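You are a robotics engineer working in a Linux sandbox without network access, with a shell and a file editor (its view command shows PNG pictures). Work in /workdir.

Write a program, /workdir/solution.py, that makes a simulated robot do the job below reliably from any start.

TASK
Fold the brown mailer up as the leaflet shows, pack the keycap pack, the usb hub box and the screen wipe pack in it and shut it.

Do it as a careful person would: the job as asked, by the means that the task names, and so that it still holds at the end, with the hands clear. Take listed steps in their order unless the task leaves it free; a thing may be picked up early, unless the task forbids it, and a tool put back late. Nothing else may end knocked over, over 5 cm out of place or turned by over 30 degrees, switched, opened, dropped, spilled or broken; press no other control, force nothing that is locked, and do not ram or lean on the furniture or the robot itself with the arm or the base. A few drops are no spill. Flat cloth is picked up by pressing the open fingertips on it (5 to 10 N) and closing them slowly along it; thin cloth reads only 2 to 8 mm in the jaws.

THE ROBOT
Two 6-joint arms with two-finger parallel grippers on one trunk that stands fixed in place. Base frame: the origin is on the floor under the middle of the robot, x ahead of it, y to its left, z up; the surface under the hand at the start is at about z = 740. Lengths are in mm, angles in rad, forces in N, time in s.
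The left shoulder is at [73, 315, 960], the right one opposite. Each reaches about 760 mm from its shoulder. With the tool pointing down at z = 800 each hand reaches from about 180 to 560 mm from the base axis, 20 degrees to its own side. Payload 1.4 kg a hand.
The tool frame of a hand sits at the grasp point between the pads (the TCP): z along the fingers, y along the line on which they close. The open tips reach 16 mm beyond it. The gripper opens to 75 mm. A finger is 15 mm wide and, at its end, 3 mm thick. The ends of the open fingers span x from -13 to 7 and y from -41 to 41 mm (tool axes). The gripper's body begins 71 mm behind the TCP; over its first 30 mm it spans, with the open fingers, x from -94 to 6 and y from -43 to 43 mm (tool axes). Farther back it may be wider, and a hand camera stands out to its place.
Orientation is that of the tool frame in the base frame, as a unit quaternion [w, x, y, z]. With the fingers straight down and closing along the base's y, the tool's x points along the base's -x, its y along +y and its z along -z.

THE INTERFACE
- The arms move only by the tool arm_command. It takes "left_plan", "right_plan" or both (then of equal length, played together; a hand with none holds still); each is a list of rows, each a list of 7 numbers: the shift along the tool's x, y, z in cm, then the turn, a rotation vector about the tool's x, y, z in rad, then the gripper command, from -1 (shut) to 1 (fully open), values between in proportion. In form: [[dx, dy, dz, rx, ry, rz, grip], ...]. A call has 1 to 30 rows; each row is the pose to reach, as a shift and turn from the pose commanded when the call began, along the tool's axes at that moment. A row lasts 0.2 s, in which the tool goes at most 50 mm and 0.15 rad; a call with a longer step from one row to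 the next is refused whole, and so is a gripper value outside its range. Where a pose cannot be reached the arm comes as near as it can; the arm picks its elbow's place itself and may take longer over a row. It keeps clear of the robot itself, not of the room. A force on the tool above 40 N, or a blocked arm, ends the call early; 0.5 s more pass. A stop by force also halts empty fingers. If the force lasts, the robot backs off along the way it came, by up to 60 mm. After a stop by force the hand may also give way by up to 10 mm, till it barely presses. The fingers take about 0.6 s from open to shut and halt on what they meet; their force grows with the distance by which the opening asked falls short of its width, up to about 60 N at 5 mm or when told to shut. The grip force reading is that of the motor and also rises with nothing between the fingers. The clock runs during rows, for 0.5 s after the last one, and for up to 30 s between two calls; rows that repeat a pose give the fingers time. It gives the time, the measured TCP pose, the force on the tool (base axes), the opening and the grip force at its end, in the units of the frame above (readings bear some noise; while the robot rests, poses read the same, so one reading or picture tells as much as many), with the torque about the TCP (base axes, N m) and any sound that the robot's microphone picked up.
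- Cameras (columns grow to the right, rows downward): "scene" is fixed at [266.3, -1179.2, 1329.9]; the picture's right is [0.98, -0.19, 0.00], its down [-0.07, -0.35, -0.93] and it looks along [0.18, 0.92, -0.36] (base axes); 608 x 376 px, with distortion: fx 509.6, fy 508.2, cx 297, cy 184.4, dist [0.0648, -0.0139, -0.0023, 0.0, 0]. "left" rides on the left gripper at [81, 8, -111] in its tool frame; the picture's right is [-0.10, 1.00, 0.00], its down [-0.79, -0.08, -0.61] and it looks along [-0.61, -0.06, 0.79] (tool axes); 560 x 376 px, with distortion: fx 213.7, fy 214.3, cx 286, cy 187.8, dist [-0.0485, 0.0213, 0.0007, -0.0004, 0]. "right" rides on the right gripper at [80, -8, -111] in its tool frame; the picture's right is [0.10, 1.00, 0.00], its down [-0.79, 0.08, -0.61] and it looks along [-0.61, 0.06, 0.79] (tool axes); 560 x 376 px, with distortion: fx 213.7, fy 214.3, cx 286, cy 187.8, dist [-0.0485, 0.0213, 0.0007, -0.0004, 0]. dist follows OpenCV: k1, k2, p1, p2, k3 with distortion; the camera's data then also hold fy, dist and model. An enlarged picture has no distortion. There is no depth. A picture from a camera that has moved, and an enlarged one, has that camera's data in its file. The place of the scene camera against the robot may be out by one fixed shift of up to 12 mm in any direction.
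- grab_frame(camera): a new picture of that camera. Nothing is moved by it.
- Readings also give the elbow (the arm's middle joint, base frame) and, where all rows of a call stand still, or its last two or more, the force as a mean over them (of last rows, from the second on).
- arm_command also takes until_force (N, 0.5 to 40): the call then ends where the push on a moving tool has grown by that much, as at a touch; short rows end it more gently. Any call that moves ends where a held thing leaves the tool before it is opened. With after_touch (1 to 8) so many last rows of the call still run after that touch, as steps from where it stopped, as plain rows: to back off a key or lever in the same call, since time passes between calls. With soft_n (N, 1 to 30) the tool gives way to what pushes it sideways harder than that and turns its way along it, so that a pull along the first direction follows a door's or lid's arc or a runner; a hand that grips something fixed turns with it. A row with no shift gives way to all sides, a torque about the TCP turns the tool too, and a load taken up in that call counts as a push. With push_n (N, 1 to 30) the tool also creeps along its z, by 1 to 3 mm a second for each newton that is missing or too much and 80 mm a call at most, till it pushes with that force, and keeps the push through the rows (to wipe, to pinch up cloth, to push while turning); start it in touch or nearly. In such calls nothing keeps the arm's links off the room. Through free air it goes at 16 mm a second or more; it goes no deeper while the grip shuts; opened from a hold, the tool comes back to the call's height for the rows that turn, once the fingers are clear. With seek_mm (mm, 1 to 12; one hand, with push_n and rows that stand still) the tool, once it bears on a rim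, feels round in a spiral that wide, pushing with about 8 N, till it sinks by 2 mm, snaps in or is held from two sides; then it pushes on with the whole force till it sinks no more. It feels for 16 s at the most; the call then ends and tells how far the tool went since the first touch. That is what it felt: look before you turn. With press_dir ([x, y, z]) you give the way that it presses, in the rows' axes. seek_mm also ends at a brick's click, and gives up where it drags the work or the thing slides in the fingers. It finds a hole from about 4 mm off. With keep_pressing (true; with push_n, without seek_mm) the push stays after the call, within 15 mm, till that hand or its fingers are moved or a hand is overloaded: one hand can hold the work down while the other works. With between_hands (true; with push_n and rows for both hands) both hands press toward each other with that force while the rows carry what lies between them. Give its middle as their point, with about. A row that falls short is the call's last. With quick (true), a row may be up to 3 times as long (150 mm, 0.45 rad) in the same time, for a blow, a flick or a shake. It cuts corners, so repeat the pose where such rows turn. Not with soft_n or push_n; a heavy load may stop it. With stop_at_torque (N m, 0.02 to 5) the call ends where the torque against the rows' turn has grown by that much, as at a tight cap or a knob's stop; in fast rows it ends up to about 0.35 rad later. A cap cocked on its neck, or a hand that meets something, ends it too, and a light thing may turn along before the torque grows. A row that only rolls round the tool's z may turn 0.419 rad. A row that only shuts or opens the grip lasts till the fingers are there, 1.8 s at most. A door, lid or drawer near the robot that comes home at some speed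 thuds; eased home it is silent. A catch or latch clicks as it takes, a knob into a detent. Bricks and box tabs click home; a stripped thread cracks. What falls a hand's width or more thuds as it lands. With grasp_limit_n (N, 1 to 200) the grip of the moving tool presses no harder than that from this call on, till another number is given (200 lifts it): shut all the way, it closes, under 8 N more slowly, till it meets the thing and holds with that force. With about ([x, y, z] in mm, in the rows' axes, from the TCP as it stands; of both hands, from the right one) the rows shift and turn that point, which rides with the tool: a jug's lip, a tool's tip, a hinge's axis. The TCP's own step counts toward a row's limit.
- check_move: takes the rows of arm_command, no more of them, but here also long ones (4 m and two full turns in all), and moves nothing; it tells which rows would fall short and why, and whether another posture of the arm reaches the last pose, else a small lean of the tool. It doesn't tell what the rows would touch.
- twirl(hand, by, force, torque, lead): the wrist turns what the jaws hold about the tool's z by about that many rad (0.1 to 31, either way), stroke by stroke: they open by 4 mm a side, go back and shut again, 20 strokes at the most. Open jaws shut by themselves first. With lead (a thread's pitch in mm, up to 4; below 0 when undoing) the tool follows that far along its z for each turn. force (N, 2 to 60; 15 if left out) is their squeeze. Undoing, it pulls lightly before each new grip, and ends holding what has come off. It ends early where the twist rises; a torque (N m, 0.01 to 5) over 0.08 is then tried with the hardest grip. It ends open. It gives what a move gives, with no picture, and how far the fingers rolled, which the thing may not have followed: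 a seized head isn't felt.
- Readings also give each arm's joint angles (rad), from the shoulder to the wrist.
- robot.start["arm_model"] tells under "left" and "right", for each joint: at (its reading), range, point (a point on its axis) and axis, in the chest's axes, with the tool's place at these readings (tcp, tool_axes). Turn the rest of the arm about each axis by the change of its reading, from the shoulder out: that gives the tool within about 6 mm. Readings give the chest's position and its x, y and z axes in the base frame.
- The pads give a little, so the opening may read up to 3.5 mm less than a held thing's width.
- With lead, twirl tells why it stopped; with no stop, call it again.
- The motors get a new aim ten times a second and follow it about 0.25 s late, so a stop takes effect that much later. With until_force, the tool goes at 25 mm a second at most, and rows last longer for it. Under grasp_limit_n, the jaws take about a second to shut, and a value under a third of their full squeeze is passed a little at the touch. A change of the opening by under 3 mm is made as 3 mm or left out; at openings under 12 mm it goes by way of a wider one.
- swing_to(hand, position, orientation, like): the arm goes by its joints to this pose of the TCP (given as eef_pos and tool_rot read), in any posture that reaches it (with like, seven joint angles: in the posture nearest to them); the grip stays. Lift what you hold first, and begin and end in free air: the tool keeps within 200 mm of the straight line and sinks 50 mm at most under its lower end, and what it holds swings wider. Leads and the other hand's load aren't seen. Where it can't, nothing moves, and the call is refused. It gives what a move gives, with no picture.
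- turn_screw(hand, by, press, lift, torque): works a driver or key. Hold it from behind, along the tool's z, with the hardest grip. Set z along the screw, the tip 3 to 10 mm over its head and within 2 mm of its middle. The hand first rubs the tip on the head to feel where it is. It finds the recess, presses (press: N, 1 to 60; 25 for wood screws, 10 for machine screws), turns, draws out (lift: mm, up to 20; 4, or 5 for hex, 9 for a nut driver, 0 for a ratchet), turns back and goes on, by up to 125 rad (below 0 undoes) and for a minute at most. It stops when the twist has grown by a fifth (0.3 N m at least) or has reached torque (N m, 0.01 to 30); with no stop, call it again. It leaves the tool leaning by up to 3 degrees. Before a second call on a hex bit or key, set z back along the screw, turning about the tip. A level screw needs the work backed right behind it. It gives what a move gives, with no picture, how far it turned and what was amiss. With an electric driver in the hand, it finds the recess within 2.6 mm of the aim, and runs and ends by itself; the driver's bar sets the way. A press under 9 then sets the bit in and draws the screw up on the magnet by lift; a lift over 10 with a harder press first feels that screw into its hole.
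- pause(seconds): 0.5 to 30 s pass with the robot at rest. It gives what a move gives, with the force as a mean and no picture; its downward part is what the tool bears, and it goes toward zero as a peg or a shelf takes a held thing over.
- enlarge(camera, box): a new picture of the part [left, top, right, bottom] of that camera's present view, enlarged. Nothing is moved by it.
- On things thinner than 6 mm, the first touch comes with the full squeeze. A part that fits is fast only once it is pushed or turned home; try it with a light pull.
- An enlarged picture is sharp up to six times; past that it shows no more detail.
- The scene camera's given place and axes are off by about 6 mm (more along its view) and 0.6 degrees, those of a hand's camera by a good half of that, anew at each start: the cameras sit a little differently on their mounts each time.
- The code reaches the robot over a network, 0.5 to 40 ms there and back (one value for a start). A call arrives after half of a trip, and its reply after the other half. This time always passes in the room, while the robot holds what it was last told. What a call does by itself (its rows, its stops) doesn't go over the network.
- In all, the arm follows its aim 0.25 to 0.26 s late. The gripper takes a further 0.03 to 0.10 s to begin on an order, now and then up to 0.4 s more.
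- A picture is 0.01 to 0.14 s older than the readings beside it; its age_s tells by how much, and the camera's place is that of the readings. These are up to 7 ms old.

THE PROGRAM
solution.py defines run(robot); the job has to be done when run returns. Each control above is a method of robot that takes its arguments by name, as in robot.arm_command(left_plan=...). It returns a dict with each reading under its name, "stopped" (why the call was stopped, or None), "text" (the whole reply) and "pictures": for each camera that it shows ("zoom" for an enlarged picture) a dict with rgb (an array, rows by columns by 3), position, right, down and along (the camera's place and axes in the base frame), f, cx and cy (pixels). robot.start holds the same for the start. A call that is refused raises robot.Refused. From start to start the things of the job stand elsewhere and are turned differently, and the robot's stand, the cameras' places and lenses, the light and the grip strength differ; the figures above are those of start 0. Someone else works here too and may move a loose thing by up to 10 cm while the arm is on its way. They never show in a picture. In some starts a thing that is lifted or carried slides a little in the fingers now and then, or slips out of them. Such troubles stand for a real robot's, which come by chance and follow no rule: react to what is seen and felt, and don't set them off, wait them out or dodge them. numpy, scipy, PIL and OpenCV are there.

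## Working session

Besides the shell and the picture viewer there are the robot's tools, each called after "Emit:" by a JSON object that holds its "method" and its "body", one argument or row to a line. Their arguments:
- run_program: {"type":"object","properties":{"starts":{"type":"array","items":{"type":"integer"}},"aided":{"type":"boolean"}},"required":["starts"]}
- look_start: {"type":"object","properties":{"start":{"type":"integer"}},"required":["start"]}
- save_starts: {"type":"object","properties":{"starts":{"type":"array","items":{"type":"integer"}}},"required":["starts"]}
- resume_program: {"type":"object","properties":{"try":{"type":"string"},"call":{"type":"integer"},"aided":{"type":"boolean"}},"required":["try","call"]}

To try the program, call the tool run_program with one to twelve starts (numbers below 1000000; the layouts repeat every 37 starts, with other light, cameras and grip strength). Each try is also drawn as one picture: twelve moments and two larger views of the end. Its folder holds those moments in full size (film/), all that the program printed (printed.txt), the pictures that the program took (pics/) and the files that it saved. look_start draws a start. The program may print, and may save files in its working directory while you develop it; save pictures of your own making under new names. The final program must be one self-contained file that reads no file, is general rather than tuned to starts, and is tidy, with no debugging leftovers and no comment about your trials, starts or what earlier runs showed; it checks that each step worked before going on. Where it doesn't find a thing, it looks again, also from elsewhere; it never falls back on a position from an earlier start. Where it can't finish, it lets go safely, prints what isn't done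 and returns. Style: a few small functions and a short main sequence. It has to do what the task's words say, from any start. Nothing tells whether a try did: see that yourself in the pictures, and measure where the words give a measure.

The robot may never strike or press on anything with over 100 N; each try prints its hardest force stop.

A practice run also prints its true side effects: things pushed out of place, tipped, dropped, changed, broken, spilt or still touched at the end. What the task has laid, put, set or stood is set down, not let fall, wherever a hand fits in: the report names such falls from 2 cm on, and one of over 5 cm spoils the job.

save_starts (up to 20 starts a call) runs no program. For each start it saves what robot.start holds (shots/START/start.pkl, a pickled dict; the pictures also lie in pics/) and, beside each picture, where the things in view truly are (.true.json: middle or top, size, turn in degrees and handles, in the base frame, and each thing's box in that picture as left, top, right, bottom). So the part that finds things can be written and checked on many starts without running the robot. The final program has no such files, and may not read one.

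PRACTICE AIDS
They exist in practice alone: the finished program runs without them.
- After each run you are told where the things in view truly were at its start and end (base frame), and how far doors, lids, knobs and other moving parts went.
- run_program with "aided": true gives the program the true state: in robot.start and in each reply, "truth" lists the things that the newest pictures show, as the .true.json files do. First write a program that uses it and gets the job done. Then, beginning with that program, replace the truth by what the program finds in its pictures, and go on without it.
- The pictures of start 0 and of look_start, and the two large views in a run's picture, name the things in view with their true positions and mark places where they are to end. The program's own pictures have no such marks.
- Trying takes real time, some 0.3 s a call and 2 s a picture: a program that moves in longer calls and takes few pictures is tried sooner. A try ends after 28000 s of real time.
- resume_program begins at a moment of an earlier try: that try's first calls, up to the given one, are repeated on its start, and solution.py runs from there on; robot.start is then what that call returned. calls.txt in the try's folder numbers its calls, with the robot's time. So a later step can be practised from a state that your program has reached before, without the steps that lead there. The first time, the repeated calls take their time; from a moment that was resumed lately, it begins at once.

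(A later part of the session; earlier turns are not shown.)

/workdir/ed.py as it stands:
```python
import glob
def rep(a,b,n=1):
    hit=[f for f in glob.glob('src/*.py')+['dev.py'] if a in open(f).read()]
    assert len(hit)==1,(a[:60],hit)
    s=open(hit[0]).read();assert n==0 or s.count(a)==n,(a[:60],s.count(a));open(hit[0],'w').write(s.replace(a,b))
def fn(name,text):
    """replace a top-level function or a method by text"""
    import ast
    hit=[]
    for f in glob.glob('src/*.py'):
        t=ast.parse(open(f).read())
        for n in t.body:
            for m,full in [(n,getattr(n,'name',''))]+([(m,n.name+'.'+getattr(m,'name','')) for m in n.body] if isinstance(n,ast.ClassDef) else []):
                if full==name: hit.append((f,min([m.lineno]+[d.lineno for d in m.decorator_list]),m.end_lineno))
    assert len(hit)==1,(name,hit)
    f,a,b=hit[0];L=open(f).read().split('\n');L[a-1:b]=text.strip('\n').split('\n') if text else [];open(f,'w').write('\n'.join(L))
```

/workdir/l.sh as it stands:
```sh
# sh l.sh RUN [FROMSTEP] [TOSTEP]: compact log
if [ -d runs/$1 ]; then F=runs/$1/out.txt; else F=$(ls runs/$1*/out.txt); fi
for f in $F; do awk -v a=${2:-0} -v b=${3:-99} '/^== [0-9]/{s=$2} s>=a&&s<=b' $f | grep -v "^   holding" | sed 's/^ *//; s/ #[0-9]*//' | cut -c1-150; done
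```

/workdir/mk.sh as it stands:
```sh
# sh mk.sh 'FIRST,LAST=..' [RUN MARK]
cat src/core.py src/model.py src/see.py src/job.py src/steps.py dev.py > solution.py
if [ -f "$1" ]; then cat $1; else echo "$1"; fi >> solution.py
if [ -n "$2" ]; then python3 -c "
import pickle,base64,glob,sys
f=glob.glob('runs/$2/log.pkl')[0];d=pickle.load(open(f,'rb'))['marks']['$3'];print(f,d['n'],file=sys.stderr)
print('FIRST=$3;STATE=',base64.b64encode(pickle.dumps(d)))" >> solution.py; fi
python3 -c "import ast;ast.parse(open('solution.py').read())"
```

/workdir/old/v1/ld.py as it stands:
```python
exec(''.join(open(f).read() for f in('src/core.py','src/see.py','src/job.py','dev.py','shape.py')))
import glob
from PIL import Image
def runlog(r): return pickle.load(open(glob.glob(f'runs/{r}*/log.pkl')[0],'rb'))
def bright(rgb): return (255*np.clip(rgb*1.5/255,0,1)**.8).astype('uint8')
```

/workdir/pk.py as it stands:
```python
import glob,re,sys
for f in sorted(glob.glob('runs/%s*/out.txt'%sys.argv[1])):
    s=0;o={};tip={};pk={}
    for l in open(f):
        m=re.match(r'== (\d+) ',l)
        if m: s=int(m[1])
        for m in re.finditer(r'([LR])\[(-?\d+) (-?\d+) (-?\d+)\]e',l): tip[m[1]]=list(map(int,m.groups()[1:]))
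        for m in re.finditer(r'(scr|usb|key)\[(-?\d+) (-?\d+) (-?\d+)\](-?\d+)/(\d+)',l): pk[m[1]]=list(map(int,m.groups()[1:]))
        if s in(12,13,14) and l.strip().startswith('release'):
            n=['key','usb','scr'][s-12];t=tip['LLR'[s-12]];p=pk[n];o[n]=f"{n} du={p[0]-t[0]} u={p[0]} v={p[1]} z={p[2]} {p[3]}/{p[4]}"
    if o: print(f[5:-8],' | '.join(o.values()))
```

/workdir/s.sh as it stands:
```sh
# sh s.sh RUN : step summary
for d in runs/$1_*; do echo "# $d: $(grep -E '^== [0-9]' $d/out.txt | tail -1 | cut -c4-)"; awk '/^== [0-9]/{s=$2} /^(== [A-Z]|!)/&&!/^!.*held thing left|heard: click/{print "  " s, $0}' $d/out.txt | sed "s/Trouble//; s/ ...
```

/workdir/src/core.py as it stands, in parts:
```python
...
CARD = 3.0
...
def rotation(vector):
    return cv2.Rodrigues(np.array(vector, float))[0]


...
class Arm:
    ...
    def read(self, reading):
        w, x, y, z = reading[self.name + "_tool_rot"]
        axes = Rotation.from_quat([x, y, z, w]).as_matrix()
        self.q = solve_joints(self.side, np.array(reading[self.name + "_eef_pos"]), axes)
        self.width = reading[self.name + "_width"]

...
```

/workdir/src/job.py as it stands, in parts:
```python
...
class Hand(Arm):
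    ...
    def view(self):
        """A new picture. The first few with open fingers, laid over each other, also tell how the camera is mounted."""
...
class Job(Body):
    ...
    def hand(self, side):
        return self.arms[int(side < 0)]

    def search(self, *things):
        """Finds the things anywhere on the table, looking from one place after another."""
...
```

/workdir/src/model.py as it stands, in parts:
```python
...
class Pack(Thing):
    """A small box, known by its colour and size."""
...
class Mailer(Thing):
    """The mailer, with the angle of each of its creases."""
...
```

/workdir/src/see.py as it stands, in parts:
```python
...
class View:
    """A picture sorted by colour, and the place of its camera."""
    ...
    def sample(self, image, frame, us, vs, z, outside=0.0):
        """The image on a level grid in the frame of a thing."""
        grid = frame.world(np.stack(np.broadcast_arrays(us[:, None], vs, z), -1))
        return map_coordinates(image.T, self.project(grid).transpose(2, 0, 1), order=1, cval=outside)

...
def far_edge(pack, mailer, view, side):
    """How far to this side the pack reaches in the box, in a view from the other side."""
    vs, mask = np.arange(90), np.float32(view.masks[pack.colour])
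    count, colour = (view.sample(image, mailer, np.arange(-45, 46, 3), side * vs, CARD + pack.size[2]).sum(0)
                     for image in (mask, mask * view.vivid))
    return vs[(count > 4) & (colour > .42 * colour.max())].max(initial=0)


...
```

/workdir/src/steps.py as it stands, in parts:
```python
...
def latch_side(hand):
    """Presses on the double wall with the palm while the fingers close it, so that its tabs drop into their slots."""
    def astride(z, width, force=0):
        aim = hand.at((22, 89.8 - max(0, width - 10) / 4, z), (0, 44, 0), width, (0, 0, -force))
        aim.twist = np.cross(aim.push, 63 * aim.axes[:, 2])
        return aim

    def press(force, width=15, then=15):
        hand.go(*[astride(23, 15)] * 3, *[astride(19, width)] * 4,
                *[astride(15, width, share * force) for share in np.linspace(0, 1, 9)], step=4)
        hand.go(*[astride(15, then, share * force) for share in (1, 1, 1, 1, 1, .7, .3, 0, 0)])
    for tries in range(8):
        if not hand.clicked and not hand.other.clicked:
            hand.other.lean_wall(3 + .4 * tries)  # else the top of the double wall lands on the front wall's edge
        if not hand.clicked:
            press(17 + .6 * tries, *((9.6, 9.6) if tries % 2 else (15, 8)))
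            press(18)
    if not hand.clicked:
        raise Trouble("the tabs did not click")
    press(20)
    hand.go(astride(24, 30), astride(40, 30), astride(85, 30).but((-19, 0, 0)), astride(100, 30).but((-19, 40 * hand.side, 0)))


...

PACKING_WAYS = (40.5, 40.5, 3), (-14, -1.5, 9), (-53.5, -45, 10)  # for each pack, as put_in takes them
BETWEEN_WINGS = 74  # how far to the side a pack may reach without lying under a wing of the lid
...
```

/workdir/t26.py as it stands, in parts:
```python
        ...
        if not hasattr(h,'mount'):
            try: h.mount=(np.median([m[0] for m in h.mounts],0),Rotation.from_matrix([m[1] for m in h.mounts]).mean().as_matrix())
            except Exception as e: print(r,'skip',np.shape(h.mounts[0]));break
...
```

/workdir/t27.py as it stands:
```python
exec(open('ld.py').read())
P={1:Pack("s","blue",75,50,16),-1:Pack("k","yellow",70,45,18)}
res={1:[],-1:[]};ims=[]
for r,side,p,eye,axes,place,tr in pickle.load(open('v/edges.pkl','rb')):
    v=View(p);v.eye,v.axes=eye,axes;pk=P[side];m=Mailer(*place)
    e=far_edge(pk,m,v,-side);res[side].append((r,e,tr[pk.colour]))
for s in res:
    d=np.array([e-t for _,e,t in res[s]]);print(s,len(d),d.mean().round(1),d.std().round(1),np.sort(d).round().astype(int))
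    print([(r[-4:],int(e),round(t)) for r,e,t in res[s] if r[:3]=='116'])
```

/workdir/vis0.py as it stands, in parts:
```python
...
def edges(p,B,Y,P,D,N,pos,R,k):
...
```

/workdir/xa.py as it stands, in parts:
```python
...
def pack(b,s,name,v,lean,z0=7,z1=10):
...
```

```bash
cd /workdir && python3 - <<'EOF'
s=open('t26.py').read()
s=s.replace("(np.median([m[0] for m in h.mounts],0),Rotation.from_matrix([m[1] for m in h.mounts]).mean().as_matrix())","(np.median(h.mounts,0)[:3],rotation(np.median(h.mounts,0)[3:]))")
open('t26.py','w').write(s)
EOF
python3 t26.py 96 | tail -3; python3 t27.py
```

```text
154
1 77 -16.4 27.2 [-77 -77 -76 -75 -75 -74 -74 -74 -73 -73 -72 -72 -71 -71  -7  -7  -7  -6  -6  -5  -5  -5  -5  -5  -5  -5  -5  -5  -4  -4  -4  -4  -4  -4  -4  -4  -4  -4  -4  -4  -4  -4  -4  -4  -4  -4  -4  -3  -3
  -3  -3  -3  -3  -3  -3  -3  -3  -3  -3  -3  -3  -3  -3  -3  -2  -2  -2  -2  -2  -2  -2  -2  -1  -1  -1   0   0]
[('5562', 75, 79), ('5562', 74, 79), ('5563', 70, 75), ('5564', 73, 75), ('5565', 70, 76), ('5565', 71, 75), ('5567', 68, 70), ('5569', 74, 81)]
-1 77 -12.0 30.3 [-81 -80 -79 -77 -76 -75 -75 -73 -73 -72 -72 -71 -71 -70  -5  -2  -2  -1  -1  -1  -1  -1  -1  -1  -1  -1  -1   0   0   0   0   0   0   0   0   0   0   0   0   0   0   0   1   1   1   1   1   1   1
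   1   1   1   1   1   1   1   1   1   1   1   2   2   2   2   2   2   2   2   3   3   3   3   3   3   3  31  49]
[('5562', 77, 76), ('5562', 63, 64), ('5563', 74, 75), ('5564', 74, 74), ('5565', 77, 78), ('5565', 62, 62), ('5567', 71, 76), ('5569', 72, 73)]
```

```bash
cd /workdir && cat > t27.py <<'EOF'
exec(open('ld.py').read())
P={1:Pack("s","blue",75,50,16),-1:Pack("k","yellow",70,45,18)}
res={1:[],-1:[]};ims=[]
def fe(pack, mailer, view, side):
    vs, mask = np.arange(90), np.float32(view.masks[pack.colour])
    count, colour,brown = (view.sample(image, mailer, np.arange(-45, 46, 3), side * vs, CARD + pack.size[2]).sum(0) for image in (mask, mask * view.vivid,np.float32(view.masks['brown'])))
    return [vs[(count > 4) & (colour > k * colour.max())].max(initial=0) for k in(.6,.5,.42,.3,.2,.1,0)]+[vs[count>k].max(initial=0) for k in(8,12,16)]
for r,side,p,eye,axes,place,tr in pickle.load(open('v/edges.pkl','rb')):
    v=View(p);v.eye,v.axes=eye,axes;pk=P[side];m=Mailer(*place)
    e=np.array(fe(pk,m,v,-side))-tr[pk.colour]
    if abs(e[2])<20: res[side].append(np.r_[e,tr[pk.colour]])
    elif side==1: print(r[:3],end=' ')
print()
for s in res:
    d=np.array(res[s]);print(s,len(d),d.mean(0),d.std(0));print('  far ones',(d[:,-1]>74).sum(),d[d[:,-1]>74].mean(0),d[d[:,-1]>74].std(0))
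EOF
python3 t27.py; sh l.sh 116_start5567 9 9 | cut -c1-130 | awk 'NR>8' | head -40
```

```text
099 099 099 099 099 099 100 100 100 100 100 100 100 100 
1 63 [-6.9 -4.9 -3.6 -2.2 -1.   0.2  0.9 -0.  -1.  -2.4 73.8] [2.1 1.6 1.4 1.4 1.3 1.4 1.4 1.4 1.5 1.9 3.3]
  far ones 30 [-7.6 -5.4 -4.  -2.6 -1.3 -0.2  0.6 -0.4 -1.4 -2.9 76. ] [2.3 1.6 1.6 1.5 1.4 1.4 1.4 1.4 1.5 2.  1.7]
-1 61 [-2.6 -0.8  0.6  2.5  4.2  7.  11.3  7.6  5.7  4.  73.5] [1.2 1.3 1.4 1.6 1.7 3.6 4.1 4.1 3.3 2.  3.9]
  far ones 25 [-3.  -1.3  0.2  2.2  3.8  7.4 10.1  7.6  5.7  3.7 76.7] [1.3 1.5 1.6 1.8 2.  4.1 3.9 4.3 3.9 2.4 2. ]
tip_sideways L[-60 53 43]e[-2 0 0]w3 M[-1 -4 1] F=90
tip_sideways L[-60 54 41]e[-3 1 -2]w3f19 F=91
look r [390 -3 0] a=0.93 err[ 0.7 2.3 -0.6] F=82(92) B=73(72) Lid=4(6) ro=6(0)
fold_ear L[-60 56 41]e[-3 1 -2]w3 R[105 -149 46]e[1 0 1]w0 M[-1 -2 1] F=92 ro=21
fold_ear R[38 -58 32]e[-1 0 -1]w0 B=73 rbe=136 rfe=88
wait R[37 -58 32]e[-2 -1 -1]w0
fold_ear R[6 -141 104]e[3 1 4]w0 B=72 rbe=81 rfe=86
fold_ear R[-106 -150 45]e[-1 -2 0]w0 B=73
fold_ear L[-59 56 41]e[-2 1 -2]w3 R[-30 -68 32]e[1 -5 -1]w0 rfe=150 ro=22
wait R[-30 -68 32]e[2 -5 -1]w0 rfe=149
fold_ear R[-4 -136 104]e[0 6 4]w0 B=72 rfe=88
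rest R[-9 -296 179]e[-1 1 -1]w0 B=73
tip_sideways L[-52 7 135]e[6 -16 -3]w3 R[-10 -297 179]e[-2 0 -1]w0 M[8 -6 1]/44 F=89 rbe=80
wait L[-53 10 136]e[5 -13 -2]w3 M[7 -2 1]/44
tip_sideways L[-54 55 56]e[3 0 3]w3 M[4 1 1]/4 F=88
tip_sideways L[-54 55 43]e[3 0 0]w3 R[-10 -297 179]e[-3 0 -1]w0 M[4 -2 1] B=74 F=90
tip_sideways L[-58 56 42]e[-1 1 -1]w3f12 F=89 lo=1
look r [391 -5 -1] a=0.91 err[-3.8 0.6 -0.7] B=73(74) Lid=4(6) ro=20(22)
lean_lid L[-59 58 42]e[-1 1 -1]w3 R[84 -155 89]e[2 0 0]w40 M[4 -1 1] ro=21
lean_lid R[81 -84 88]e[-1 0 -1]w40
lean_lid R[85 -84 90]e[4 0 1]w2 M[4 -1 1]/1 B=75 F=90 Lid=2
lean_lid L[-59 58 41]e[-1 2 -2]w3 R[76 -86 89]e[10 -2 -2]w2 M[2 -2 0] B=85 F=89 Lid=-13 ro=18
wait R[75 -87 89]e[8 -3 -1]w2 B=86 Lid=-14
lean_lid L[-59 58 41]e[-2 2 -2]w3 R[54 -156 94]e[-7 4 1]w30 M[1 -2 -1] B=87 ro=17
look r [390 -5 0] a=0.89 err[-1.5 1.6 0.7] B=82(86) Lid=5(0)
raise_side R[-7 -231 69]e[-2 2 0]w0 M[2 -2 -1] B=86
raise_side R[-4 -216 27]e[1 -4 -1]w0
raise_side R[1 -180 82]e[6 2 5]w0 M[3 -1 0] B=85 ri=5 ro=41 rt=6
roll_side R[-1 -115 82]e[-3 -3 -3]w75 B=81 rbe=90 rfe=90 ri=10 ro=90 rt=12
roll_side R[15 -88 19]e[4 0 3]w16 B=82 F=88 rbe=89 ri=103 ro=89 rt=68
lean_wall L[-58 59 41]e[-2 2 -2]w3f12 B=82.4 F=88.1 lo=0.7 ri=103.4 ro=89.4 rt=68.0
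lean_wall L[-59 59 41]e[-2 2 -2]w3f11 F=87.7
lean_wall
press L[-59 59 41]e[-2 2 -2]w3 R[18 -88 10]e[-4 0 -5]w15f20 F=87.5 ri=103.3 ro=89.5 rt=71.1
press L[-59 59 41]e[-3 2 -2]w3 R[19 -90 11]e[-3 0 -4]w9.0 B=82.6 F=87.3 rbe=90 ri=109.2 ro=90.1 rt=70.9
press R[20 -88 10]e[-2 0 -5]w14f20 M[3 0 0] B=82.5 ri=106.3 ro=89.7 rt=70.1
press R[21 -88 11]e[-1 1 -4]w14 F=87.2 ri=106.5 ro=89.8 rt=69.8
lean_wall L[-60 59 41]e[-3 2 -2]w3f10 F=86.8
lean_wall L[-60 59 41]e[-4 2 -2]w3f10 F=86.5
lean_wall F=86.2 rt=69.7
```

```bash
cd /workdir && sh l.sh 116_start5567 9 9 | grep -E "^(press|latch|!)" | sed 's/L\[[^ ]* [^ ]* [^ ]* [^ ]* [^ ]* //' | cut -c1-120 | awk 'NR>4 && (NR%4==1 || NR>26)'; sh l.sh 116_start5567 6 9 | grep -E "^(look|==)" | cut -c1-120 | head -16
```

```text
press R[18 -92 9]e[-4 -2 -6]w9.3f19 B=82.3 lo=0.6 ri=110.4 ro=90.0 rt=69.6
press R[21 -89 10]e[-1 0 -5]w14f17 B=82.3 F=85.5 ro=89.6 rt=70.2
press R[22 -93 9]e[0 -4 -6]w9.3f15 B=82.5 rbe=90 ri=109.1 ro=89.9 rt=70.9
press R[21 -89 10]e[-1 -1 -5]w14f17 M[2 0 0] B=82.3 F=84.2 ri=105.6 rt=70.0
press R[19 -92 8]e[-3 -2 -7]w9.3f18 B=82.4 F=83.8 ri=109.2 ro=90.0 rt=70.9
press R[21 -86 10]e[-1 2 -5]w14 M[2 1 1] B=87.9 F=84.1 ri=99.0 ro=90.0 rt=80.3
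press R[22 -87 10]e[0 2 -5]w14 F=86.4 ri=93.5 ro=89.7 rt=86.9
latch_side R[4 -125 100]e[1 0 0]w30 B=90.0 F=86.7 ro=89.5 rt=85.8
== 6 stand the back wall up call 218 t=399
look 0 [357 2 0] a=0.98 err[ 0. -0.3 0.2] F=81(82) B=32(33) Lid=7(6)
look l [357 3 0] a=0.97 err[-0.5 0.5 -0. ] F=81(82) B=32(33) Lid=6(6)
look l [351 5 2] a=0.94 err[-0.4 1.6 0. ] F=65(65) B=82(81) Lid=6(7) lbe=-9(-9) rbe=-6(-9)
== 7 fold the ears in call 242 t=454
look r [351 5 2] a=0.95 err[-0.2 1.5 0. ] B=82(81) lbe=-8(-9) rbe=-4(-9)
look l [388 6 1] a=0.96 err[2.5 3. 0.2] F=85(88) B=83(79) Lid=3(7) lbe=-6(-9) rbe=-6(-9)
look l [385 5 0] a=0.94 err[-1.7 2.1 -0.3] F=88(88) B=72(69) Lid=3(7) lfe=85(84) lbe=85(88) rbe=-8(-9)
== 8 fold the ears in call 289 t=545
look l [385 5 0] a=0.94 err[-1.4 2.3 -0.3] F=83(82) B=73(69) Lid=2(7) rbe=-9(-9)
look r [391 -2 0] a=0.88 err[-0.1 -1.7 -0.4] B=72(70) Lid=4(6) rbe=-2(-9)
look r [391 -2 0] a=0.91 err[-0.5 -1.7 -0.4] B=72(70) Lid=4(6) rfe=85(88) rbe=85(79)
== 9 roll the side walls in call 335 t=632
look l [391 3 0] a=0.92 err[-0.4 4. -0.3] F=82(82) B=73(70) Lid=3(6)
look r [390 -1 -1] a=0.95 err[-5. 5.1 -0.7] B=72(72) Lid=4(6)
look r [390 -3 0] a=0.93 err[ 0.7 2.3 -0.6] F=82(92) B=73(72) Lid=4(6) ro=6(0)
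```

```bash
cd /workdir && cat > t28.py <<'EOF'
import glob,re
rows=[]
for f in sorted(glob.glob('runs/*/out.txt')):
    if int(f[5:8])<92: continue
    s=0;B=None;cur={};h={}
    for l in open(f):
        m=re.match(r'== (\d+) ',l)
        if m: s=int(m[1]);h[s]=B
        l=l.strip()
        m=re.search(r' B=(-?[\d.]+)(?:\((-?\d+)\))?',l)
        if m: B=round(float(m[2] or m[1]))
        if s in(9,10):
            c=cur.setdefault(s,dict(n=0,lean=0))
            if l.startswith('lean_lid'): c['lean']=B
            if l.startswith('roll_side'): c['B']=B
            if l.startswith('press'): c['n']+=1
    for s,c in cur.items():
        if 'B' in c and 7 in h: rows.append((f[5:8]+'_'+f[14:-8],s,h.get(7),h.get(8),h.get(9),c['lean'],c['B'],(c['n']-2)//4))
import collections
print(len(rows),collections.Counter((r[1],r[-1]) for r in rows))
print('B at latch (first side):',sorted(collections.Counter(r[6] for r in rows if r[1]==9).items()))
for r in rows:
    if r[-1]>2 or r[6]<86 or r[5]: print(*r)
EOF
python3 t28.py
```

```text
104 Counter({(10, 1): 47, (9, 1): 44, (9, 2): 6, (10, 2): 3, (9, 3): 1, (10, -1): 1, (9, 6): 1, (10, 3): 1})
B at latch (first side): [(82, 3), (83, 2), (84, 30), (85, 14), (86, 2), (87, 1)]
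099_10 9 84 69 70 86 85 1
099_11 9 84 70 70 84 84 1
099_12 9 84 68 68 84 84 2
099_16 9 83 70 69 84 84 1
099_5 9 83 70 68 85 85 3
099_7 9 84 69 68 83 83 1
099_8 9 83 69 69 84 84 1
099_9 9 84 68 69 85 85 1
100_18 9 83 71 69 84 84 1
100_19 9 82 69 70 84 84 1
100_21 9 85 69 69 84 83 1
100_23 9 84 70 69 84 82 1
100_24 9 84 69 68 84 84 1
100_29 9 83 69 70 86 85 2
100_5 9 84 70 70 85 85 1
100_9 9 84 68 69 84 84 1
102_13 9 83 70 70 84 84 1
102_23 9 84 68 70 85 84 1
102_30 9 84 69 69 84 84 1
102_31 9 85 68 70 84 84 1
102_32 9 84 68 69 84 84 1
102_33 9 84 69 69 85 85 1
102_34 9 84 68 69 84 84 1
102_36 9 84 70 70 85 84 1
106_1 9 84 68 69 84 85 2
106_15 9 83 71 68 84 82 2
106_17 9 84 69 68 85 85 1
106_2 9 86 69 70 85 84 1
106_26 9 85 70 70 86 85 1
106_27 9 83 68 69 84 84 1
106_28 9 84 70 70 84 84 1
106_35 9 83 68 68 84 84 1
109_1118 9 83 69 68 84 84 1
109_1999 9 84 69 69 85 85 1
109_2004 9 83 69 70 84 84 1
109_2009 9 84 70 71 85 85 1
109_2011 9 83 71 70 86 86 1
109_2029 9 84 70 69 86 86 2
111_3700 9 87 72 72 88 87 1
111_3703 9 84 70 69 84 84 1
111_3704 9 84 68 69 84 84 1
111_3707 9 84 68 70 83 84 1
111_3710 9 84 70 69 85 85 1
111_3712 9 82 68 69 84 84 1
111_3714 9 83 69 69 85 85 2
111_3716 9 84 69 68 84 84 1
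116_5562 9 83 69 70 84 84 1
116_5563 9 83 69 69 84 84 1
116_5564 9 84 68 69 84 84 1
116_5565 9 84 69 69 84 84 1
116_5567 9 81 69 70 87 82 6
116_5569 9 84 69 70 85 85 1
116_5569 10 84 69 70 0 88 3
```

```bash
cd /workdir && cat > e.py <<'EOF'
from ed import *
rep('''    return vs[(count > 4) & (colour > .42 * colour.max())].max(initial=0)
''','''    share = .12 if pack.colour == "blue" else .42  # blue blurs to grey against the card
    return vs[(count > 4) & (colour > share * colour.max())].max(initial=0)
''')
rep('''(40.5, 40.5, 3), (-14, -1.5, 9), (-53.5, -45, 10)''','''(40.5, 40.5, 3), (-14, -1.5, 11), (-53.5, -42.5, 12.5)''')
rep('''    for tries in range(8):
        if not hand.clicked and''','''    for tries in range(10):
        if not hand.clicked and''')
EOF
python3 e.py && sh mk.sh 'LAST=16'
```

```text
(no output)
```

Emit:
{"method": "run_program", "body": {
  "starts": [5570,5571,5572,5574,5577,5579],
  "aided": true
}}

```text
start 5570: the program ran to its end; ended at 1178 s after 650 calls; force stops 0; side effects: none; picture: runs/117_start5570/film.png
truly, at the start (base frame, mm): brown mailer middle [407.0, 30.0, 741.0], turned -112.0 degrees; keycap pack middle [674.0, 283.0, 749.0], turned 84.0 degrees; brown mailer inside top [411.0, 28.0, 743.0], turned -112.0 degrees; usb hub box middle [539.0, 389.0, 749.0], turned 108.0 degrees; screen wipe pack middle [472.0, -356.0, 748.0], turned 135.0 degrees; brown mailer right wall top middle [348.0, -119.0, 741.0], turned to 0.0 degrees (shut 90.0, open 0.0); brown mailer right outer wall middle [361.0, -86.0, 741.0], turned to -0.0 degrees (shut 90.0, open 0.0); brown mailer left front ear middle [369.0, 168.0, 741.0], turned to -0.0 degrees (shut 90.0, open 0.0); brown mailer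 right front ear middle [284.0, -45.0, 741.0], turned to -0.0 degrees (shut 90.0, open 0.0); brown mailer right inner wall middle [335.0, -151.0, 741.0], turned to 0.0 degrees (shut 90.0, open 0.0); brown mailer right back ear middle [445.0, -109.0, 741.0], turned to 0.0 degrees (shut 90.0, open 0.0); brown mailer left outer wall middle [454.0, 146.0, 741.0], turned to -0.0 degrees (shut 90.0, open 0.0); brown mailer left wall top middle [467.0, 178.0, 741.0], turned to 0.0 degrees (shut 90.0, open 0.0); brown mailer left inner wall middle [479.0, 210.0, 741.0], turned to 0.0 degrees (shut 90.0, open 0.0); brown mailer front wall middle [326.0, 62.0, 741.0], turned to 0.0 degrees (shut 90.0, open 0.0); brown mailer back wall middle [489.0, -3.0, 741.0], turned to -0.0 degrees (shut 90.0, open 0.0)
truly, at the end (base frame, mm): brown mailer middle [394.0, 1.0, 741.0], turned -89.0 degrees; brown mailer left wall top middle [392.0, 91.0, 805.0], turned to 89.6 degrees (shut 90.0, open 0.0); brown mailer right wall top middle [395.0, -90.0, 805.0], turned to 88.9 degrees (shut 90.0, open 0.0); brown mailer right outer wall middle [395.0, -93.0, 773.0], turned to 89.6 degrees (shut 90.0, open 0.0); brown mailer left outer wall middle [392.0, 94.0, 773.0], turned to 89.6 degrees (shut 90.0, open 0.0); brown mailer left inner wall middle [392.0, 87.0, 774.0], turned to 89.8 degrees (shut 90.0, open 0.0); brown mailer right inner wall middle [395.0, -86.0, 774.0], turned to 90.4 degrees (shut 90.0, open 0.0); brown mailer lid middle [394.0, 1.0, 802.0], turned to 91.5 degrees (shut 90.0, open 0.0); brown mailer front wall middle [337.0, 0.0, 773.0], turned to 89.5 degrees (shut 90.0, open 0.0); leaflet middle [752.0, -283.0, 873.0], turned -102.0 degrees
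truly, parts that move: brown mailer right wall top turns from 90 (shut) to 0 (open) degrees: 0 at the start, -0.3 to 90.2 on the way, 88.9 at the end; brown mailer right outer wall turns from 90 (shut) to 0 (open) degrees: -0 at the start, -0.1 to 90.4 on the way, 89.6 at the end; brown mailer left front ear turns from 90 (shut) to 0 (open) degrees: -0 at the start, -14.7 to 144.9 on the way, 89.5 at the end; brown mailer right front ear turns from 90 (shut) to 0 (open) degrees: -0 at the start, -14.7 to 143.6 on the way, 89.5 at the end; brown mailer right inner wall turns from 90 (shut) to 0 (open) degrees: 0 at the start, 0 to 106 on the way, 90.4 at the end; brown mailer right back ear turns from 90 (shut) to 0 (open) degrees: 0 at the start, -18.7 to 145.5 on the way, 89.5 at the end; brown mailer left outer wall turns from 90 (shut) to 0 (open) degrees: -0 at the start, -0 to 90.4 on the way, 89.6 at the end; brown mailer left wall top turns from 90 (shut) to 0 (open) degrees: 0 at the start, 0 to 90.9 on the way, 89.6 at the end

start 5571: the program ran to its end; ended at 1064 s after 590 calls; force stops 0; side effects: none; picture: runs/117_start5571/film.png
truly, at the start (base frame, mm): brown mailer middle [394.0, -56.0, 741.0], turned -103.0 degrees; keycap pack middle [418.0, 252.0, 749.0], turned -151.0 degrees; brown mailer inside top [398.0, -57.0, 743.0], turned -103.0 degrees; usb hub box middle [517.0, 360.0, 749.0], turned -142.0 degrees; screen wipe pack middle [378.0, -433.0, 748.0], turned 152.0 degrees; brown mailer left inner wall middle [436.0, 133.0, 741.0], turned to 0.0 degrees (shut 90.0, open 0.0); brown mailer left front ear middle [334.0, 75.0, 741.0], turned to -0.0 degrees (shut 90.0, open 0.0); brown mailer left wall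 top middle [429.0, 100.0, 741.0], turned to 0.0 degrees (shut 90.0, open 0.0); brown mailer right front ear middle [284.0, -149.0, 741.0], turned to -0.0 degrees (shut 90.0, open 0.0); brown mailer left outer wall middle [421.0, 66.0, 741.0], turned to -0.0 degrees (shut 90.0, open 0.0); brown mailer front wall middle [308.0, -37.0, 741.0], turned to 0.0 degrees (shut 90.0, open 0.0); brown mailer right outer wall middle [366.0, -178.0, 741.0], turned to -0.0 degrees (shut 90.0, open 0.0); brown mailer right wall top middle [359.0, -212.0, 741.0], turned to 0.0 degrees (shut 90.0, open 0.0); brown mailer right inner wall middle [351.0, -245.0, 741.0], turned to 0.0 degrees (shut 90.0, open 0.0); brown mailer right back ear middle [453.0, -187.0, 741.0], turned to 0.0 degrees (shut 90.0, open 0.0); brown mailer left back ear middle [504.0, 37.0, 741.0], turned to 0.0 degrees (shut 90.0, open 0.0)
truly, at the end (base frame, mm): brown mailer middle [386.0, 5.0, 741.0], turned -89.0 degrees; brown mailer left wall top middle [384.0, 95.0, 805.0], turned to 89.4 degrees (shut 90.0, open 0.0); brown mailer right wall top middle [387.0, -85.0, 805.0], turned to 89.9 degrees (shut 90.0, open 0.0); brown mailer right outer wall middle [387.0, -88.0, 773.0], turned to 89.6 degrees (shut 90.0, open 0.0); brown mailer left outer wall middle [384.0, 99.0, 773.0], turned to 89.6 degrees (shut 90.0, open 0.0); brown mailer right inner wall middle [387.0, -81.0, 774.0], turned to 89.4 degrees (shut 90.0, open 0.0); brown mailer left inner wall middle [384.0, 91.0, 774.0], turned to 90.0 degrees (shut 90.0, open 0.0); brown mailer lid middle [386.0, 5.0, 802.0], turned to 91.5 degrees (shut 90.0, open 0.0); brown mailer front wall middle [329.0, 4.0, 773.0], turned to 89.5 degrees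 (shut 90.0, open 0.0); leaflet middle [718.0, -408.0, 873.0], turned -93.0 degrees
truly, parts that move: brown mailer left inner wall turns from 90 (shut) to 0 (open) degrees: 0 at the start, 0 to 107.3 on the way, 90 at the end; brown mailer left front ear turns from 90 (shut) to 0 (open) degrees: -0 at the start, -12.3 to 145.2 on the way, 89.5 at the end; brown mailer left wall top turns from 90 (shut) to 0 (open) degrees: 0 at the start, 0 to 89.9 on the way, 89.4 at the end; brown mailer right front ear turns from 90 (shut) to 0 (open) degrees: -0 at the start, -12.3 to 143.8 on the way, 89.5 at the end; brown mailer left outer wall turns from 90 (shut) to 0 (open) degrees: -0 at the start, -0 to 90.4 on the way, 89.6 at the end; brown mailer front wall turns from 90 (shut) to 0 (open) degrees: 0 at the start, 0 to 140.8 on the way, 89.5 at the end; brown mailer right outer wall turns from 90 (shut) to 0 (open) degrees: -0 at the start, -0 to 90.4 on the way, 89.6 at the end; brown mailer right wall top turns from 90 (shut) to 0 (open) degrees: 0 at the start, -0.3 to 90.8 on the way, 89.9 at the end

start 5572: the program ran to its end; ended at 1187 s after 675 calls; force stops 0; side effects: none; picture: runs/117_start5572/film.png
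truly, at the start (base frame, mm): brown mailer middle [364.0, -45.0, 741.0], turned -126.0 degrees; keycap pack middle [312.0, 177.0, 749.0], turned 174.0 degrees; brown mailer inside top [367.0, -47.0, 743.0], turned -126.0 degrees; usb hub box middle [451.0, 283.0, 749.0], turned -73.0 degrees; screen wipe pack middle [393.0, -349.0, 748.0], turned -38.0 degrees; brown mailer left front ear middle [362.0, 99.0, 741.0], turned to -0.0 degrees (shut 90.0, open 0.0); brown mailer front wall middle [293.0, 7.0, 741.0], turned to 0.0 degrees (shut 90.0, open 0.0); brown mailer left outer wall middle [438.0, 56.0, 741.0], turned to -0.0 degrees (shut 90.0, open 0.0); brown mailer right front ear middle [226.0, -86.0, 741.0], turned to -0.0 degrees (shut 90.0, open 0.0); brown mailer left wall top middle [458.0, 84.0, 741.0], turned to 0.0 degrees (shut 90.0, open 0.0); brown mailer right outer wall middle [290.0, -146.0, 741.0], turned to -0.0 degrees (shut 90.0, open 0.0); brown mailer right wall top middle [269.0, -174.0, 741.0], turned to 0.0 degrees (shut 90.0, open 0.0); brown mailer left inner wall middle [479.0, 112.0, 741.0], turned to 0.0 degrees (shut 90.0, open 0.0); brown mailer right inner wall middle [249.0, -201.0, 741.0], turned to 0.0 degrees (shut 90.0, open 0.0); brown mailer right back ear middle [366.0, -189.0, 741.0], turned to 0.0 degrees (shut 90.0, open 0.0); brown mailer left back ear middle [502.0, -3.0, 741.0], turned to 0.0 degrees (shut 90.0, open 0.0)
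truly, at the end (base frame, mm): brown mailer middle [393.0, 6.0, 741.0], turned -89.0 degrees; brown mailer right wall top middle [395.0, -85.0, 805.0], turned to 90.0 degrees (shut 90.0, open 0.0); brown mailer left wall top middle [391.0, 96.0, 805.0], turned to 89.9 degrees (shut 90.0, open 0.0); brown mailer right outer wall middle [395.0, -88.0, 773.0], turned to 89.6 degrees (shut 90.0, open 0.0); brown mailer left outer wall middle [391.0, 99.0, 773.0], turned to 89.6 degrees (shut 90.0, open 0.0); brown mailer right inner wall middle [395.0, -81.0, 774.0], turned to 89.3 degrees (shut 90.0, open 0.0); brown mailer left inner wall middle [391.0, 92.0, 774.0], turned to 89.4 degrees (shut 90.0, open 0.0); brown mailer lid middle [394.0, 6.0, 802.0], turned to 91.5 degrees (shut 90.0, open 0.0); brown mailer front wall middle [336.0, 4.0, 773.0], turned to 89.5 degrees (shut 90.0, open 0.0); leaflet middle [751.0, -330.0, 873.0], turned -105.0 degrees
truly, parts that move: brown mailer left front ear turns from 90 (shut) to 0 (open) degrees: -0 at the start, -14.2 to 145 on the way, 89.5 at the end; brown mailer front wall turns from 90 (shut) to 0 (open) degrees: 0 at the start, 0 to 141.7 on the way, 89.5 at the end; brown mailer left outer wall turns from 90 (shut) to 0 (open) degrees: -0 at the start, -0 to 90.4 on the way, 89.6 at the end; brown mailer right front ear turns from 90 (shut) to 0 (open) degrees: -0 at the start, -14.2 to 144.1 on the way, 89.5 at the end; brown mailer left wall top turns from 90 (shut) to 0 (open) degrees: 0 at the start, 0 to 90.9 on the way, 89.9 at the end; brown mailer right outer wall turns from 90 (shut) to 0 (open) degrees: -0 at the start, -0.1 to 90.4 on the way, 89.6 at the end; brown mailer right wall top turns from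 90 (shut) to 0 (open) degrees: 0 at the start, -0.3 to 91.1 on the way, 90 at the end; brown mailer left inner wall turns from 90 (shut) to 0 (open) degrees: 0 at the start, 0 to 102.1 on the way, 89.4 at the end

start 5574: the program ran to its end; ended at 1150 s after 644 calls; force stops 0; side effects: none; picture: runs/117_start5574/film.png
truly, at the start (base frame, mm): brown mailer middle [408.0, 74.0, 741.0], turned -57.0 degrees; keycap pack middle [245.0, 457.0, 749.0], turned -69.0 degrees; brown mailer inside top [412.0, 76.0, 743.0], turned -57.0 degrees; usb hub box middle [414.0, 381.0, 749.0], turned 176.0 degrees; screen wipe pack middle [265.0, -221.0, 748.0], turned -48.0 degrees; brown mailer left inner wall middle [303.0, 237.0, 741.0], turned to 0.0 degrees (shut 90.0, open 0.0); brown mailer left wall top middle [322.0, 209.0, 741.0], turned to 0.0 degrees (shut 90.0, open 0.0); brown mailer front wall middle [335.0, 27.0, 741.0], turned to 0.0 degrees (shut 90.0, open 0.0); brown mailer left outer wall middle [341.0, 179.0, 741.0], turned to -0.0 degrees (shut 90.0, open 0.0); brown mailer left front ear middle [273.0, 124.0, 741.0], turned to -0.0 degrees (shut 90.0, open 0.0); brown mailer right front ear middle [398.0, -69.0, 741.0], turned to -0.0 degrees (shut 90.0, open 0.0); brown mailer left back ear middle [419.0, 218.0, 741.0], turned to 0.0 degrees (shut 90.0, open 0.0); brown mailer right outer wall middle [476.0, -31.0, 741.0], turned to -0.0 degrees (shut 90.0, open 0.0); brown mailer left lid wing middle [498.0, 257.0, 741.0], turned to 0.0 degrees (shut 90.0, open 0.0); brown mailer right wall top middle [495.0, -60.0, 741.0], turned to 0.0 degrees (shut 90.0, open 0.0); brown mailer back wall middle [483.0, 122.0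, 741.0], turned to -0.0 degrees (shut 90.0, open 0.0)
truly, at the end (base frame, mm): brown mailer middle [387.0, 3.0, 741.0], turned -89.0 degrees; brown mailer right wall top middle [388.0, -87.0, 805.0], turned to 89.6 degrees (shut 90.0, open 0.0); brown mailer left wall top middle [386.0, 93.0, 805.0], turned to 89.7 degrees (shut 90.0, open 0.0); brown mailer right outer wall middle [388.0, -90.0, 773.0], turned to 89.6 degrees (shut 90.0, open 0.0); brown mailer left outer wall middle [386.0, 97.0, 773.0], turned to 89.6 degrees (shut 90.0, open 0.0); brown mailer right inner wall middle [388.0, -83.0, 774.0], turned to 89.7 degrees (shut 90.0, open 0.0); brown mailer left inner wall middle [386.0, 90.0, 774.0], turned to 89.6 degrees (shut 90.0, open 0.0); brown mailer lid middle [388.0, 3.0, 802.0], turned to 91.5 degrees (shut 90.0, open 0.0); brown mailer front wall middle [330.0, 2.0, 773.0], turned to 89.5 degrees (shut 90.0, open 0.0); leaflet middle [700.0, -203.0, 873.0], turned -109.0 degrees
truly, parts that move: brown mailer left inner wall turns from 90 (shut) to 0 (open) degrees: 0 at the start, 0 to 108.8 on the way, 89.6 at the end; brown mailer left wall top turns from 90 (shut) to 0 (open) degrees: 0 at the start, 0 to 90.7 on the way, 89.7 at the end; brown mailer front wall turns from 90 (shut) to 0 (open) degrees: 0 at the start, 0 to 141.7 on the way, 89.5 at the end; brown mailer left outer wall turns from 90 (shut) to 0 (open) degrees: -0 at the start, -0 to 90.4 on the way, 89.6 at the end; brown mailer left front ear turns from 90 (shut) to 0 (open) degrees: -0 at the start, -14.1 to 143.6 on the way, 89.5 at the end; brown mailer right front ear turns from 90 (shut) to 0 (open) degrees: -0 at the start, -14.1 to 147.1 on the way,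 89.5 at the end; brown mailer left back ear turns from 90 (shut) to 0 (open) degrees: 0 at the start, -12.4 to 145.8 on the way, 89.5 at the end; brown mailer right outer wall turns from 90 (shut) to 0 (open) degrees: -0 at the start, -0 to 90.4 on the way, 89.6 at the end

start 5577: the program ran to its end; ended at 1218 s after 687 calls; force stops 0; side effects: none; picture: runs/117_start5577/film.png
truly, at the start (base frame, mm): brown mailer middle [443.0, 89.0, 741.0], turned -72.0 degrees; keycap pack middle [496.0, 443.0, 749.0], turned 73.0 degrees; brown mailer inside top [447.0, 90.0, 743.0], turned -72.0 degrees; usb hub box middle [599.0, 349.0, 749.0], turned 87.0 degrees; screen wipe pack middle [429.0, -260.0, 748.0], turned 69.0 degrees; brown mailer front wall middle [360.0, 63.0, 741.0], turned to 0.0 degrees (shut 90.0, open 0.0); brown mailer right front ear middle [395.0, -47.0, 741.0], turned to -0.0 degrees (shut 90.0, open 0.0); brown mailer left front ear middle [326.0, 173.0, 741.0], turned to -0.0 degrees (shut 90.0, open 0.0); brown mailer right outer wall middle [481.0, -30.0, 741.0], turned to -0.0 degrees (shut 90.0, open 0.0); brown mailer right wall top middle [492.0, -63.0, 741.0], turned to 0.0 degrees (shut 90.0, open 0.0); brown mailer right inner wall middle [502.0, -96.0, 741.0], turned to 0.0 degrees (shut 90.0, open 0.0); brown mailer left outer wall middle [405.0, 208.0, 741.0], turned to -0.0 degrees (shut 90.0, open 0.0); brown mailer right back ear middle [561.0, 6.0, 741.0], turned to 0.0 degrees (shut 90.0, open 0.0); brown mailer back wall middle [527.0, 116.0, 741.0], turned to -0.0 degrees (shut 90.0, open 0.0); brown mailer left wall top middle [395.0, 242.0, 741.0], turned to 0.0 degrees (shut 90.0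, open 0.0); brown mailer left inner wall middle [385.0, 274.0, 741.0], turned to 0.0 degrees (shut 90.0, open 0.0)
truly, at the end (base frame, mm): brown mailer middle [408.0, 6.0, 741.0], turned -89.0 degrees; brown mailer right wall top middle [409.0, -85.0, 805.0], turned to 89.3 degrees (shut 90.0, open 0.0); brown mailer left wall top middle [407.0, 96.0, 805.0], turned to 89.2 degrees (shut 90.0, open 0.0); brown mailer right outer wall middle [409.0, -88.0, 773.0], turned to 89.6 degrees (shut 90.0, open 0.0); brown mailer left outer wall middle [407.0, 99.0, 773.0], turned to 89.6 degrees (shut 90.0, open 0.0); brown mailer right inner wall middle [409.0, -81.0, 774.0], turned to 90.1 degrees (shut 90.0, open 0.0); brown mailer left inner wall middle [407.0, 92.0, 774.0], turned to 90.1 degrees (shut 90.0, open 0.0); brown mailer lid middle [409.0, 6.0, 802.0], turned to 91.5 degrees (shut 90.0, open 0.0); brown mailer front wall middle [351.0, 5.0, 773.0], turned to 89.5 degrees (shut 90.0, open 0.0)
truly, parts that move: brown mailer front wall turns from 90 (shut) to 0 (open) degrees: 0 at the start, 0 to 140.9 on the way, 89.5 at the end; brown mailer right front ear turns from 90 (shut) to 0 (open) degrees: -0 at the start, -12.4 to 143 on the way, 89.5 at the end; brown mailer left front ear turns from 90 (shut) to 0 (open) degrees: -0 at the start, -12.4 to 143.4 on the way, 89.5 at the end; brown mailer right outer wall turns from 90 (shut) to 0 (open) degrees: -0 at the start, -0.1 to 90.4 on the way, 89.6 at the end; brown mailer right wall top turns from 90 (shut) to 0 (open) degrees: 0 at the start, -0.4 to 90.1 on the way, 89.3 at the end; brown mailer right inner wall turns from 90 (shut) to 0 (open) degrees: 0 at the start, 0 to 108.1 on the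 way, 90.1 at the end; brown mailer left outer wall turns from 90 (shut) to 0 (open) degrees: -0 at the start, -0 to 90.4 on the way, 89.6 at the end; brown mailer right back ear turns from 90 (shut) to 0 (open) degrees: 0 at the start, -12.9 to 144.3 on the way, 89.5 at the end

start 5579: the program ran to its end; ended at 1159 s after 638 calls; force stops 0; side effects: none; picture: runs/117_start5579/film.png
truly, at the start (base frame, mm): brown mailer middle [474.0, -75.0, 741.0], turned -52.0 degrees; keycap pack middle [514.0, 391.0, 749.0], turned 54.0 degrees; brown mailer inside top [477.0, -73.0, 743.0], turned -52.0 degrees; usb hub box middle [442.0, 264.0, 749.0], turned 109.0 degrees; screen wipe pack middle [421.0, -374.0, 748.0], turned 60.0 degrees; brown mailer left front ear middle [335.0, -37.0, 741.0], turned to -0.0 degrees (shut 90.0, open 0.0); brown mailer front wall middle [405.0, -129.0, 741.0], turned to 0.0 degrees (shut 90.0, open 0.0); brown mailer left outer wall middle [398.0, 24.0, 741.0], turned to -0.0 degrees (shut 90.0, open 0.0); brown mailer left wall top middle [376.0, 51.0, 741.0], turned to 0.0 degrees (shut 90.0, open 0.0); brown mailer right front ear middle [476.0, -219.0, 741.0], turned to -0.0 degrees (shut 90.0, open 0.0); brown mailer left inner wall middle [355.0, 78.0, 741.0], turned to 0.0 degrees (shut 90.0, open 0.0); brown mailer right outer wall middle [551.0, -174.0, 741.0], turned to -0.0 degrees (shut 90.0, open 0.0); brown mailer left back ear middle [472.0, 69.0, 741.0], turned to 0.0 degrees (shut 90.0, open 0.0); brown mailer back wall middle [544.0, -21.0, 741.0], turned to -0.0 degrees (shut 90.0, open 0.0); brown mailer right wall top middle [572.0, -201.0, 741.0], turned to 0.0 degrees (shut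 90.0, open 0.0); brown mailer right inner wall middle [593.0, -228.0, 741.0], turned to 0.0 degrees (shut 90.0, open 0.0)
truly, at the end (base frame, mm): brown mailer middle [392.0, 1.0, 741.0], turned -90.0 degrees; brown mailer left wall top middle [392.0, 91.0, 805.0], turned to 89.7 degrees (shut 90.0, open 0.0); brown mailer right wall top middle [393.0, -89.0, 805.0], turned to 89.1 degrees (shut 90.0, open 0.0); brown mailer left outer wall middle [392.0, 95.0, 773.0], turned to 89.6 degrees (shut 90.0, open 0.0); brown mailer right outer wall middle [393.0, -93.0, 773.0], turned to 89.6 degrees (shut 90.0, open 0.0); brown mailer left inner wall middle [392.0, 87.0, 774.0], turned to 89.6 degrees (shut 90.0, open 0.0); brown mailer right inner wall middle [393.0, -85.0, 774.0], turned to 90.2 degrees (shut 90.0, open 0.0); brown mailer lid middle [393.0, 1.0, 802.0], turned to 91.5 degrees (shut 90.0, open 0.0); brown mailer front wall middle [336.0, 1.0, 773.0], turned to 89.4 degrees (shut 90.0, open 0.0)
truly, parts that move: brown mailer left front ear turns from 90 (shut) to 0 (open) degrees: -0 at the start, -17.2 to 145.8 on the way, 89.5 at the end; brown mailer front wall turns from 90 (shut) to 0 (open) degrees: 0 at the start, 0 to 142.6 on the way, 89.4 at the end; brown mailer left outer wall turns from 90 (shut) to 0 (open) degrees: -0 at the start, -0 to 90.4 on the way, 89.6 at the end; brown mailer left wall top turns from 90 (shut) to 0 (open) degrees: 0 at the start, 0 to 90.7 on the way, 89.7 at the end; brown mailer right front ear turns from 90 (shut) to 0 (open) degrees: -0 at the start, -17.2 to 144.4 on the way, 89.5 at the end; brown mailer left inner wall turns from 90 (shut) to 0 (open) degrees: 0 at the start, 0 to 110.2 on the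 way, 89.6 at the end; brown mailer right outer wall turns from 90 (shut) to 0 (open) degrees: -0 at the start, -0.1 to 90.4 on the way, 89.6 at the end; brown mailer left back ear turns from 90 (shut) to 0 (open) degrees: 0 at the start, -12.7 to 143.5 on the way, 89.5 at the end
```

```bash
cd /workdir; python3 pk.py 117; sh s.sh 117 | grep -v END; for d in runs/117_*; do echo $d $(awk '/^== 1[2-6] /{printf "%s ", $(NF-1)}' $d/out.txt) $(for p in key usb scr; do grep -o "$p\[[^]]*\][-0-9]*/[0-9]*" $d/out.txt | tail -1; done); done; grep -h -B1 "release" runs/117_*/out.txt | grep -o "\(scr\|usb\)\[-\?[0-9] [^]]* [23][0-9]\][-0-9]*/[0-9]*" | tr '\n' ' '; grep -n "PACKING_WAYS =\|share = \|tries in range" src/*.py
```

```text
117_start5570 key du=2 u=4 v=40 z=12 -1/0 | usb du=-3 u=2 v=-2 z=12 -1/0 | scr du=-1 u=4 v=-46 z=11 -3/0
117_start5571 key du=5 u=6 v=42 z=12 -1/0 | usb du=3 u=4 v=0 z=12 0/0 | scr du=2 u=6 v=-47 z=11 -1/0
117_start5572 key du=-2 u=3 v=42 z=12 -1/0 | usb du=0 u=4 v=0 z=12 -1/0 | scr du=-6 u=0 v=-45 z=11 -2/0
117_start5574 key du=0 u=4 v=38 z=12 -1/0 | usb du=-1 u=4 v=-5 z=12 0/0 | scr du=-3 u=2 v=-42 z=11 0/0
117_start5577 key du=-2 u=4 v=40 z=12 -1/0 | usb du=-10 u=-5 v=1 z=12 0/0 | scr du=-5 u=0 v=-46 z=11 -2/0
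117_start5579 key du=0 u=4 v=40 z=12 0/0 | usb du=-3 u=-1 v=2 z=12 0/0 | scr du=-4 u=1 v=-48 z=11 0/0
# runs/117_start5570: 16 shut the lid call 615 t=1116
# runs/117_start5571: 16 shut the lid call 555 t=1003
# runs/117_start5572: 16 shut the lid call 640 t=1125
# runs/117_start5574: 16 shut the lid call 609 t=1089
# runs/117_start5577: 16 shut the lid call 652 t=1155
# runs/117_start5579: 16 shut the lid call 603 t=1097
runs/117_start5570 469 510 547 589 615 key[4 46 12]-3/0 usb[2 3 12]-3/0 scr[4 -46 11]-3/0
runs/117_start5571 431 472 512 551 555 key[6 51 12]-5/0 usb[5 7 12]-2/0 scr[6 -47 11]-1/0
runs/117_start5572 471 510 550 588 640 key[4 50 12]-3/0 usb[4 5 12]-3/0 scr[1 -45 11]-2/0
runs/117_start5574 464 504 544 584 609 key[6 47 12]-4/0 usb[6 4 12]-4/0 scr[1 -42 11]-2/0
runs/117_start5577 481 520 561 601 652 key[11 37 12]-3/0 usb[-3 -5 12]-3/0 scr[1 -51 11]-3/0
runs/117_start5579 452 492 532 574 603 key[8 39 12]-1/0 usb[0 -4 12]-1/0 scr[2 -49 11]-1/0
usb[3 -3 25]-0/17 scr[6 -44 27]-5/20 usb[5 0 22]0/12 scr[6 -44 24]-2/15 usb[5 -1 24]-1/15 scr[2 -40 26]-4/17 scr[3 -40 23]-0/14 usb[-2 0 23]0/10 scr[2 -42 26]-2/15 usb[3 1 21]-0/12 scr[3 -44 23]-2/16 src/see.py:177:    share = .12 if pack.colour == "blue" else .42  # blue blurs to grey against the card
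src/steps.py:278:    for tries in range(10):
src/steps.py:366:PACKING_WAYS = (40.5, 40.5, 3), (-14, -1.5, 11), (-53.5, -42.5, 12.5)  # for each pack, as put_in takes them
```

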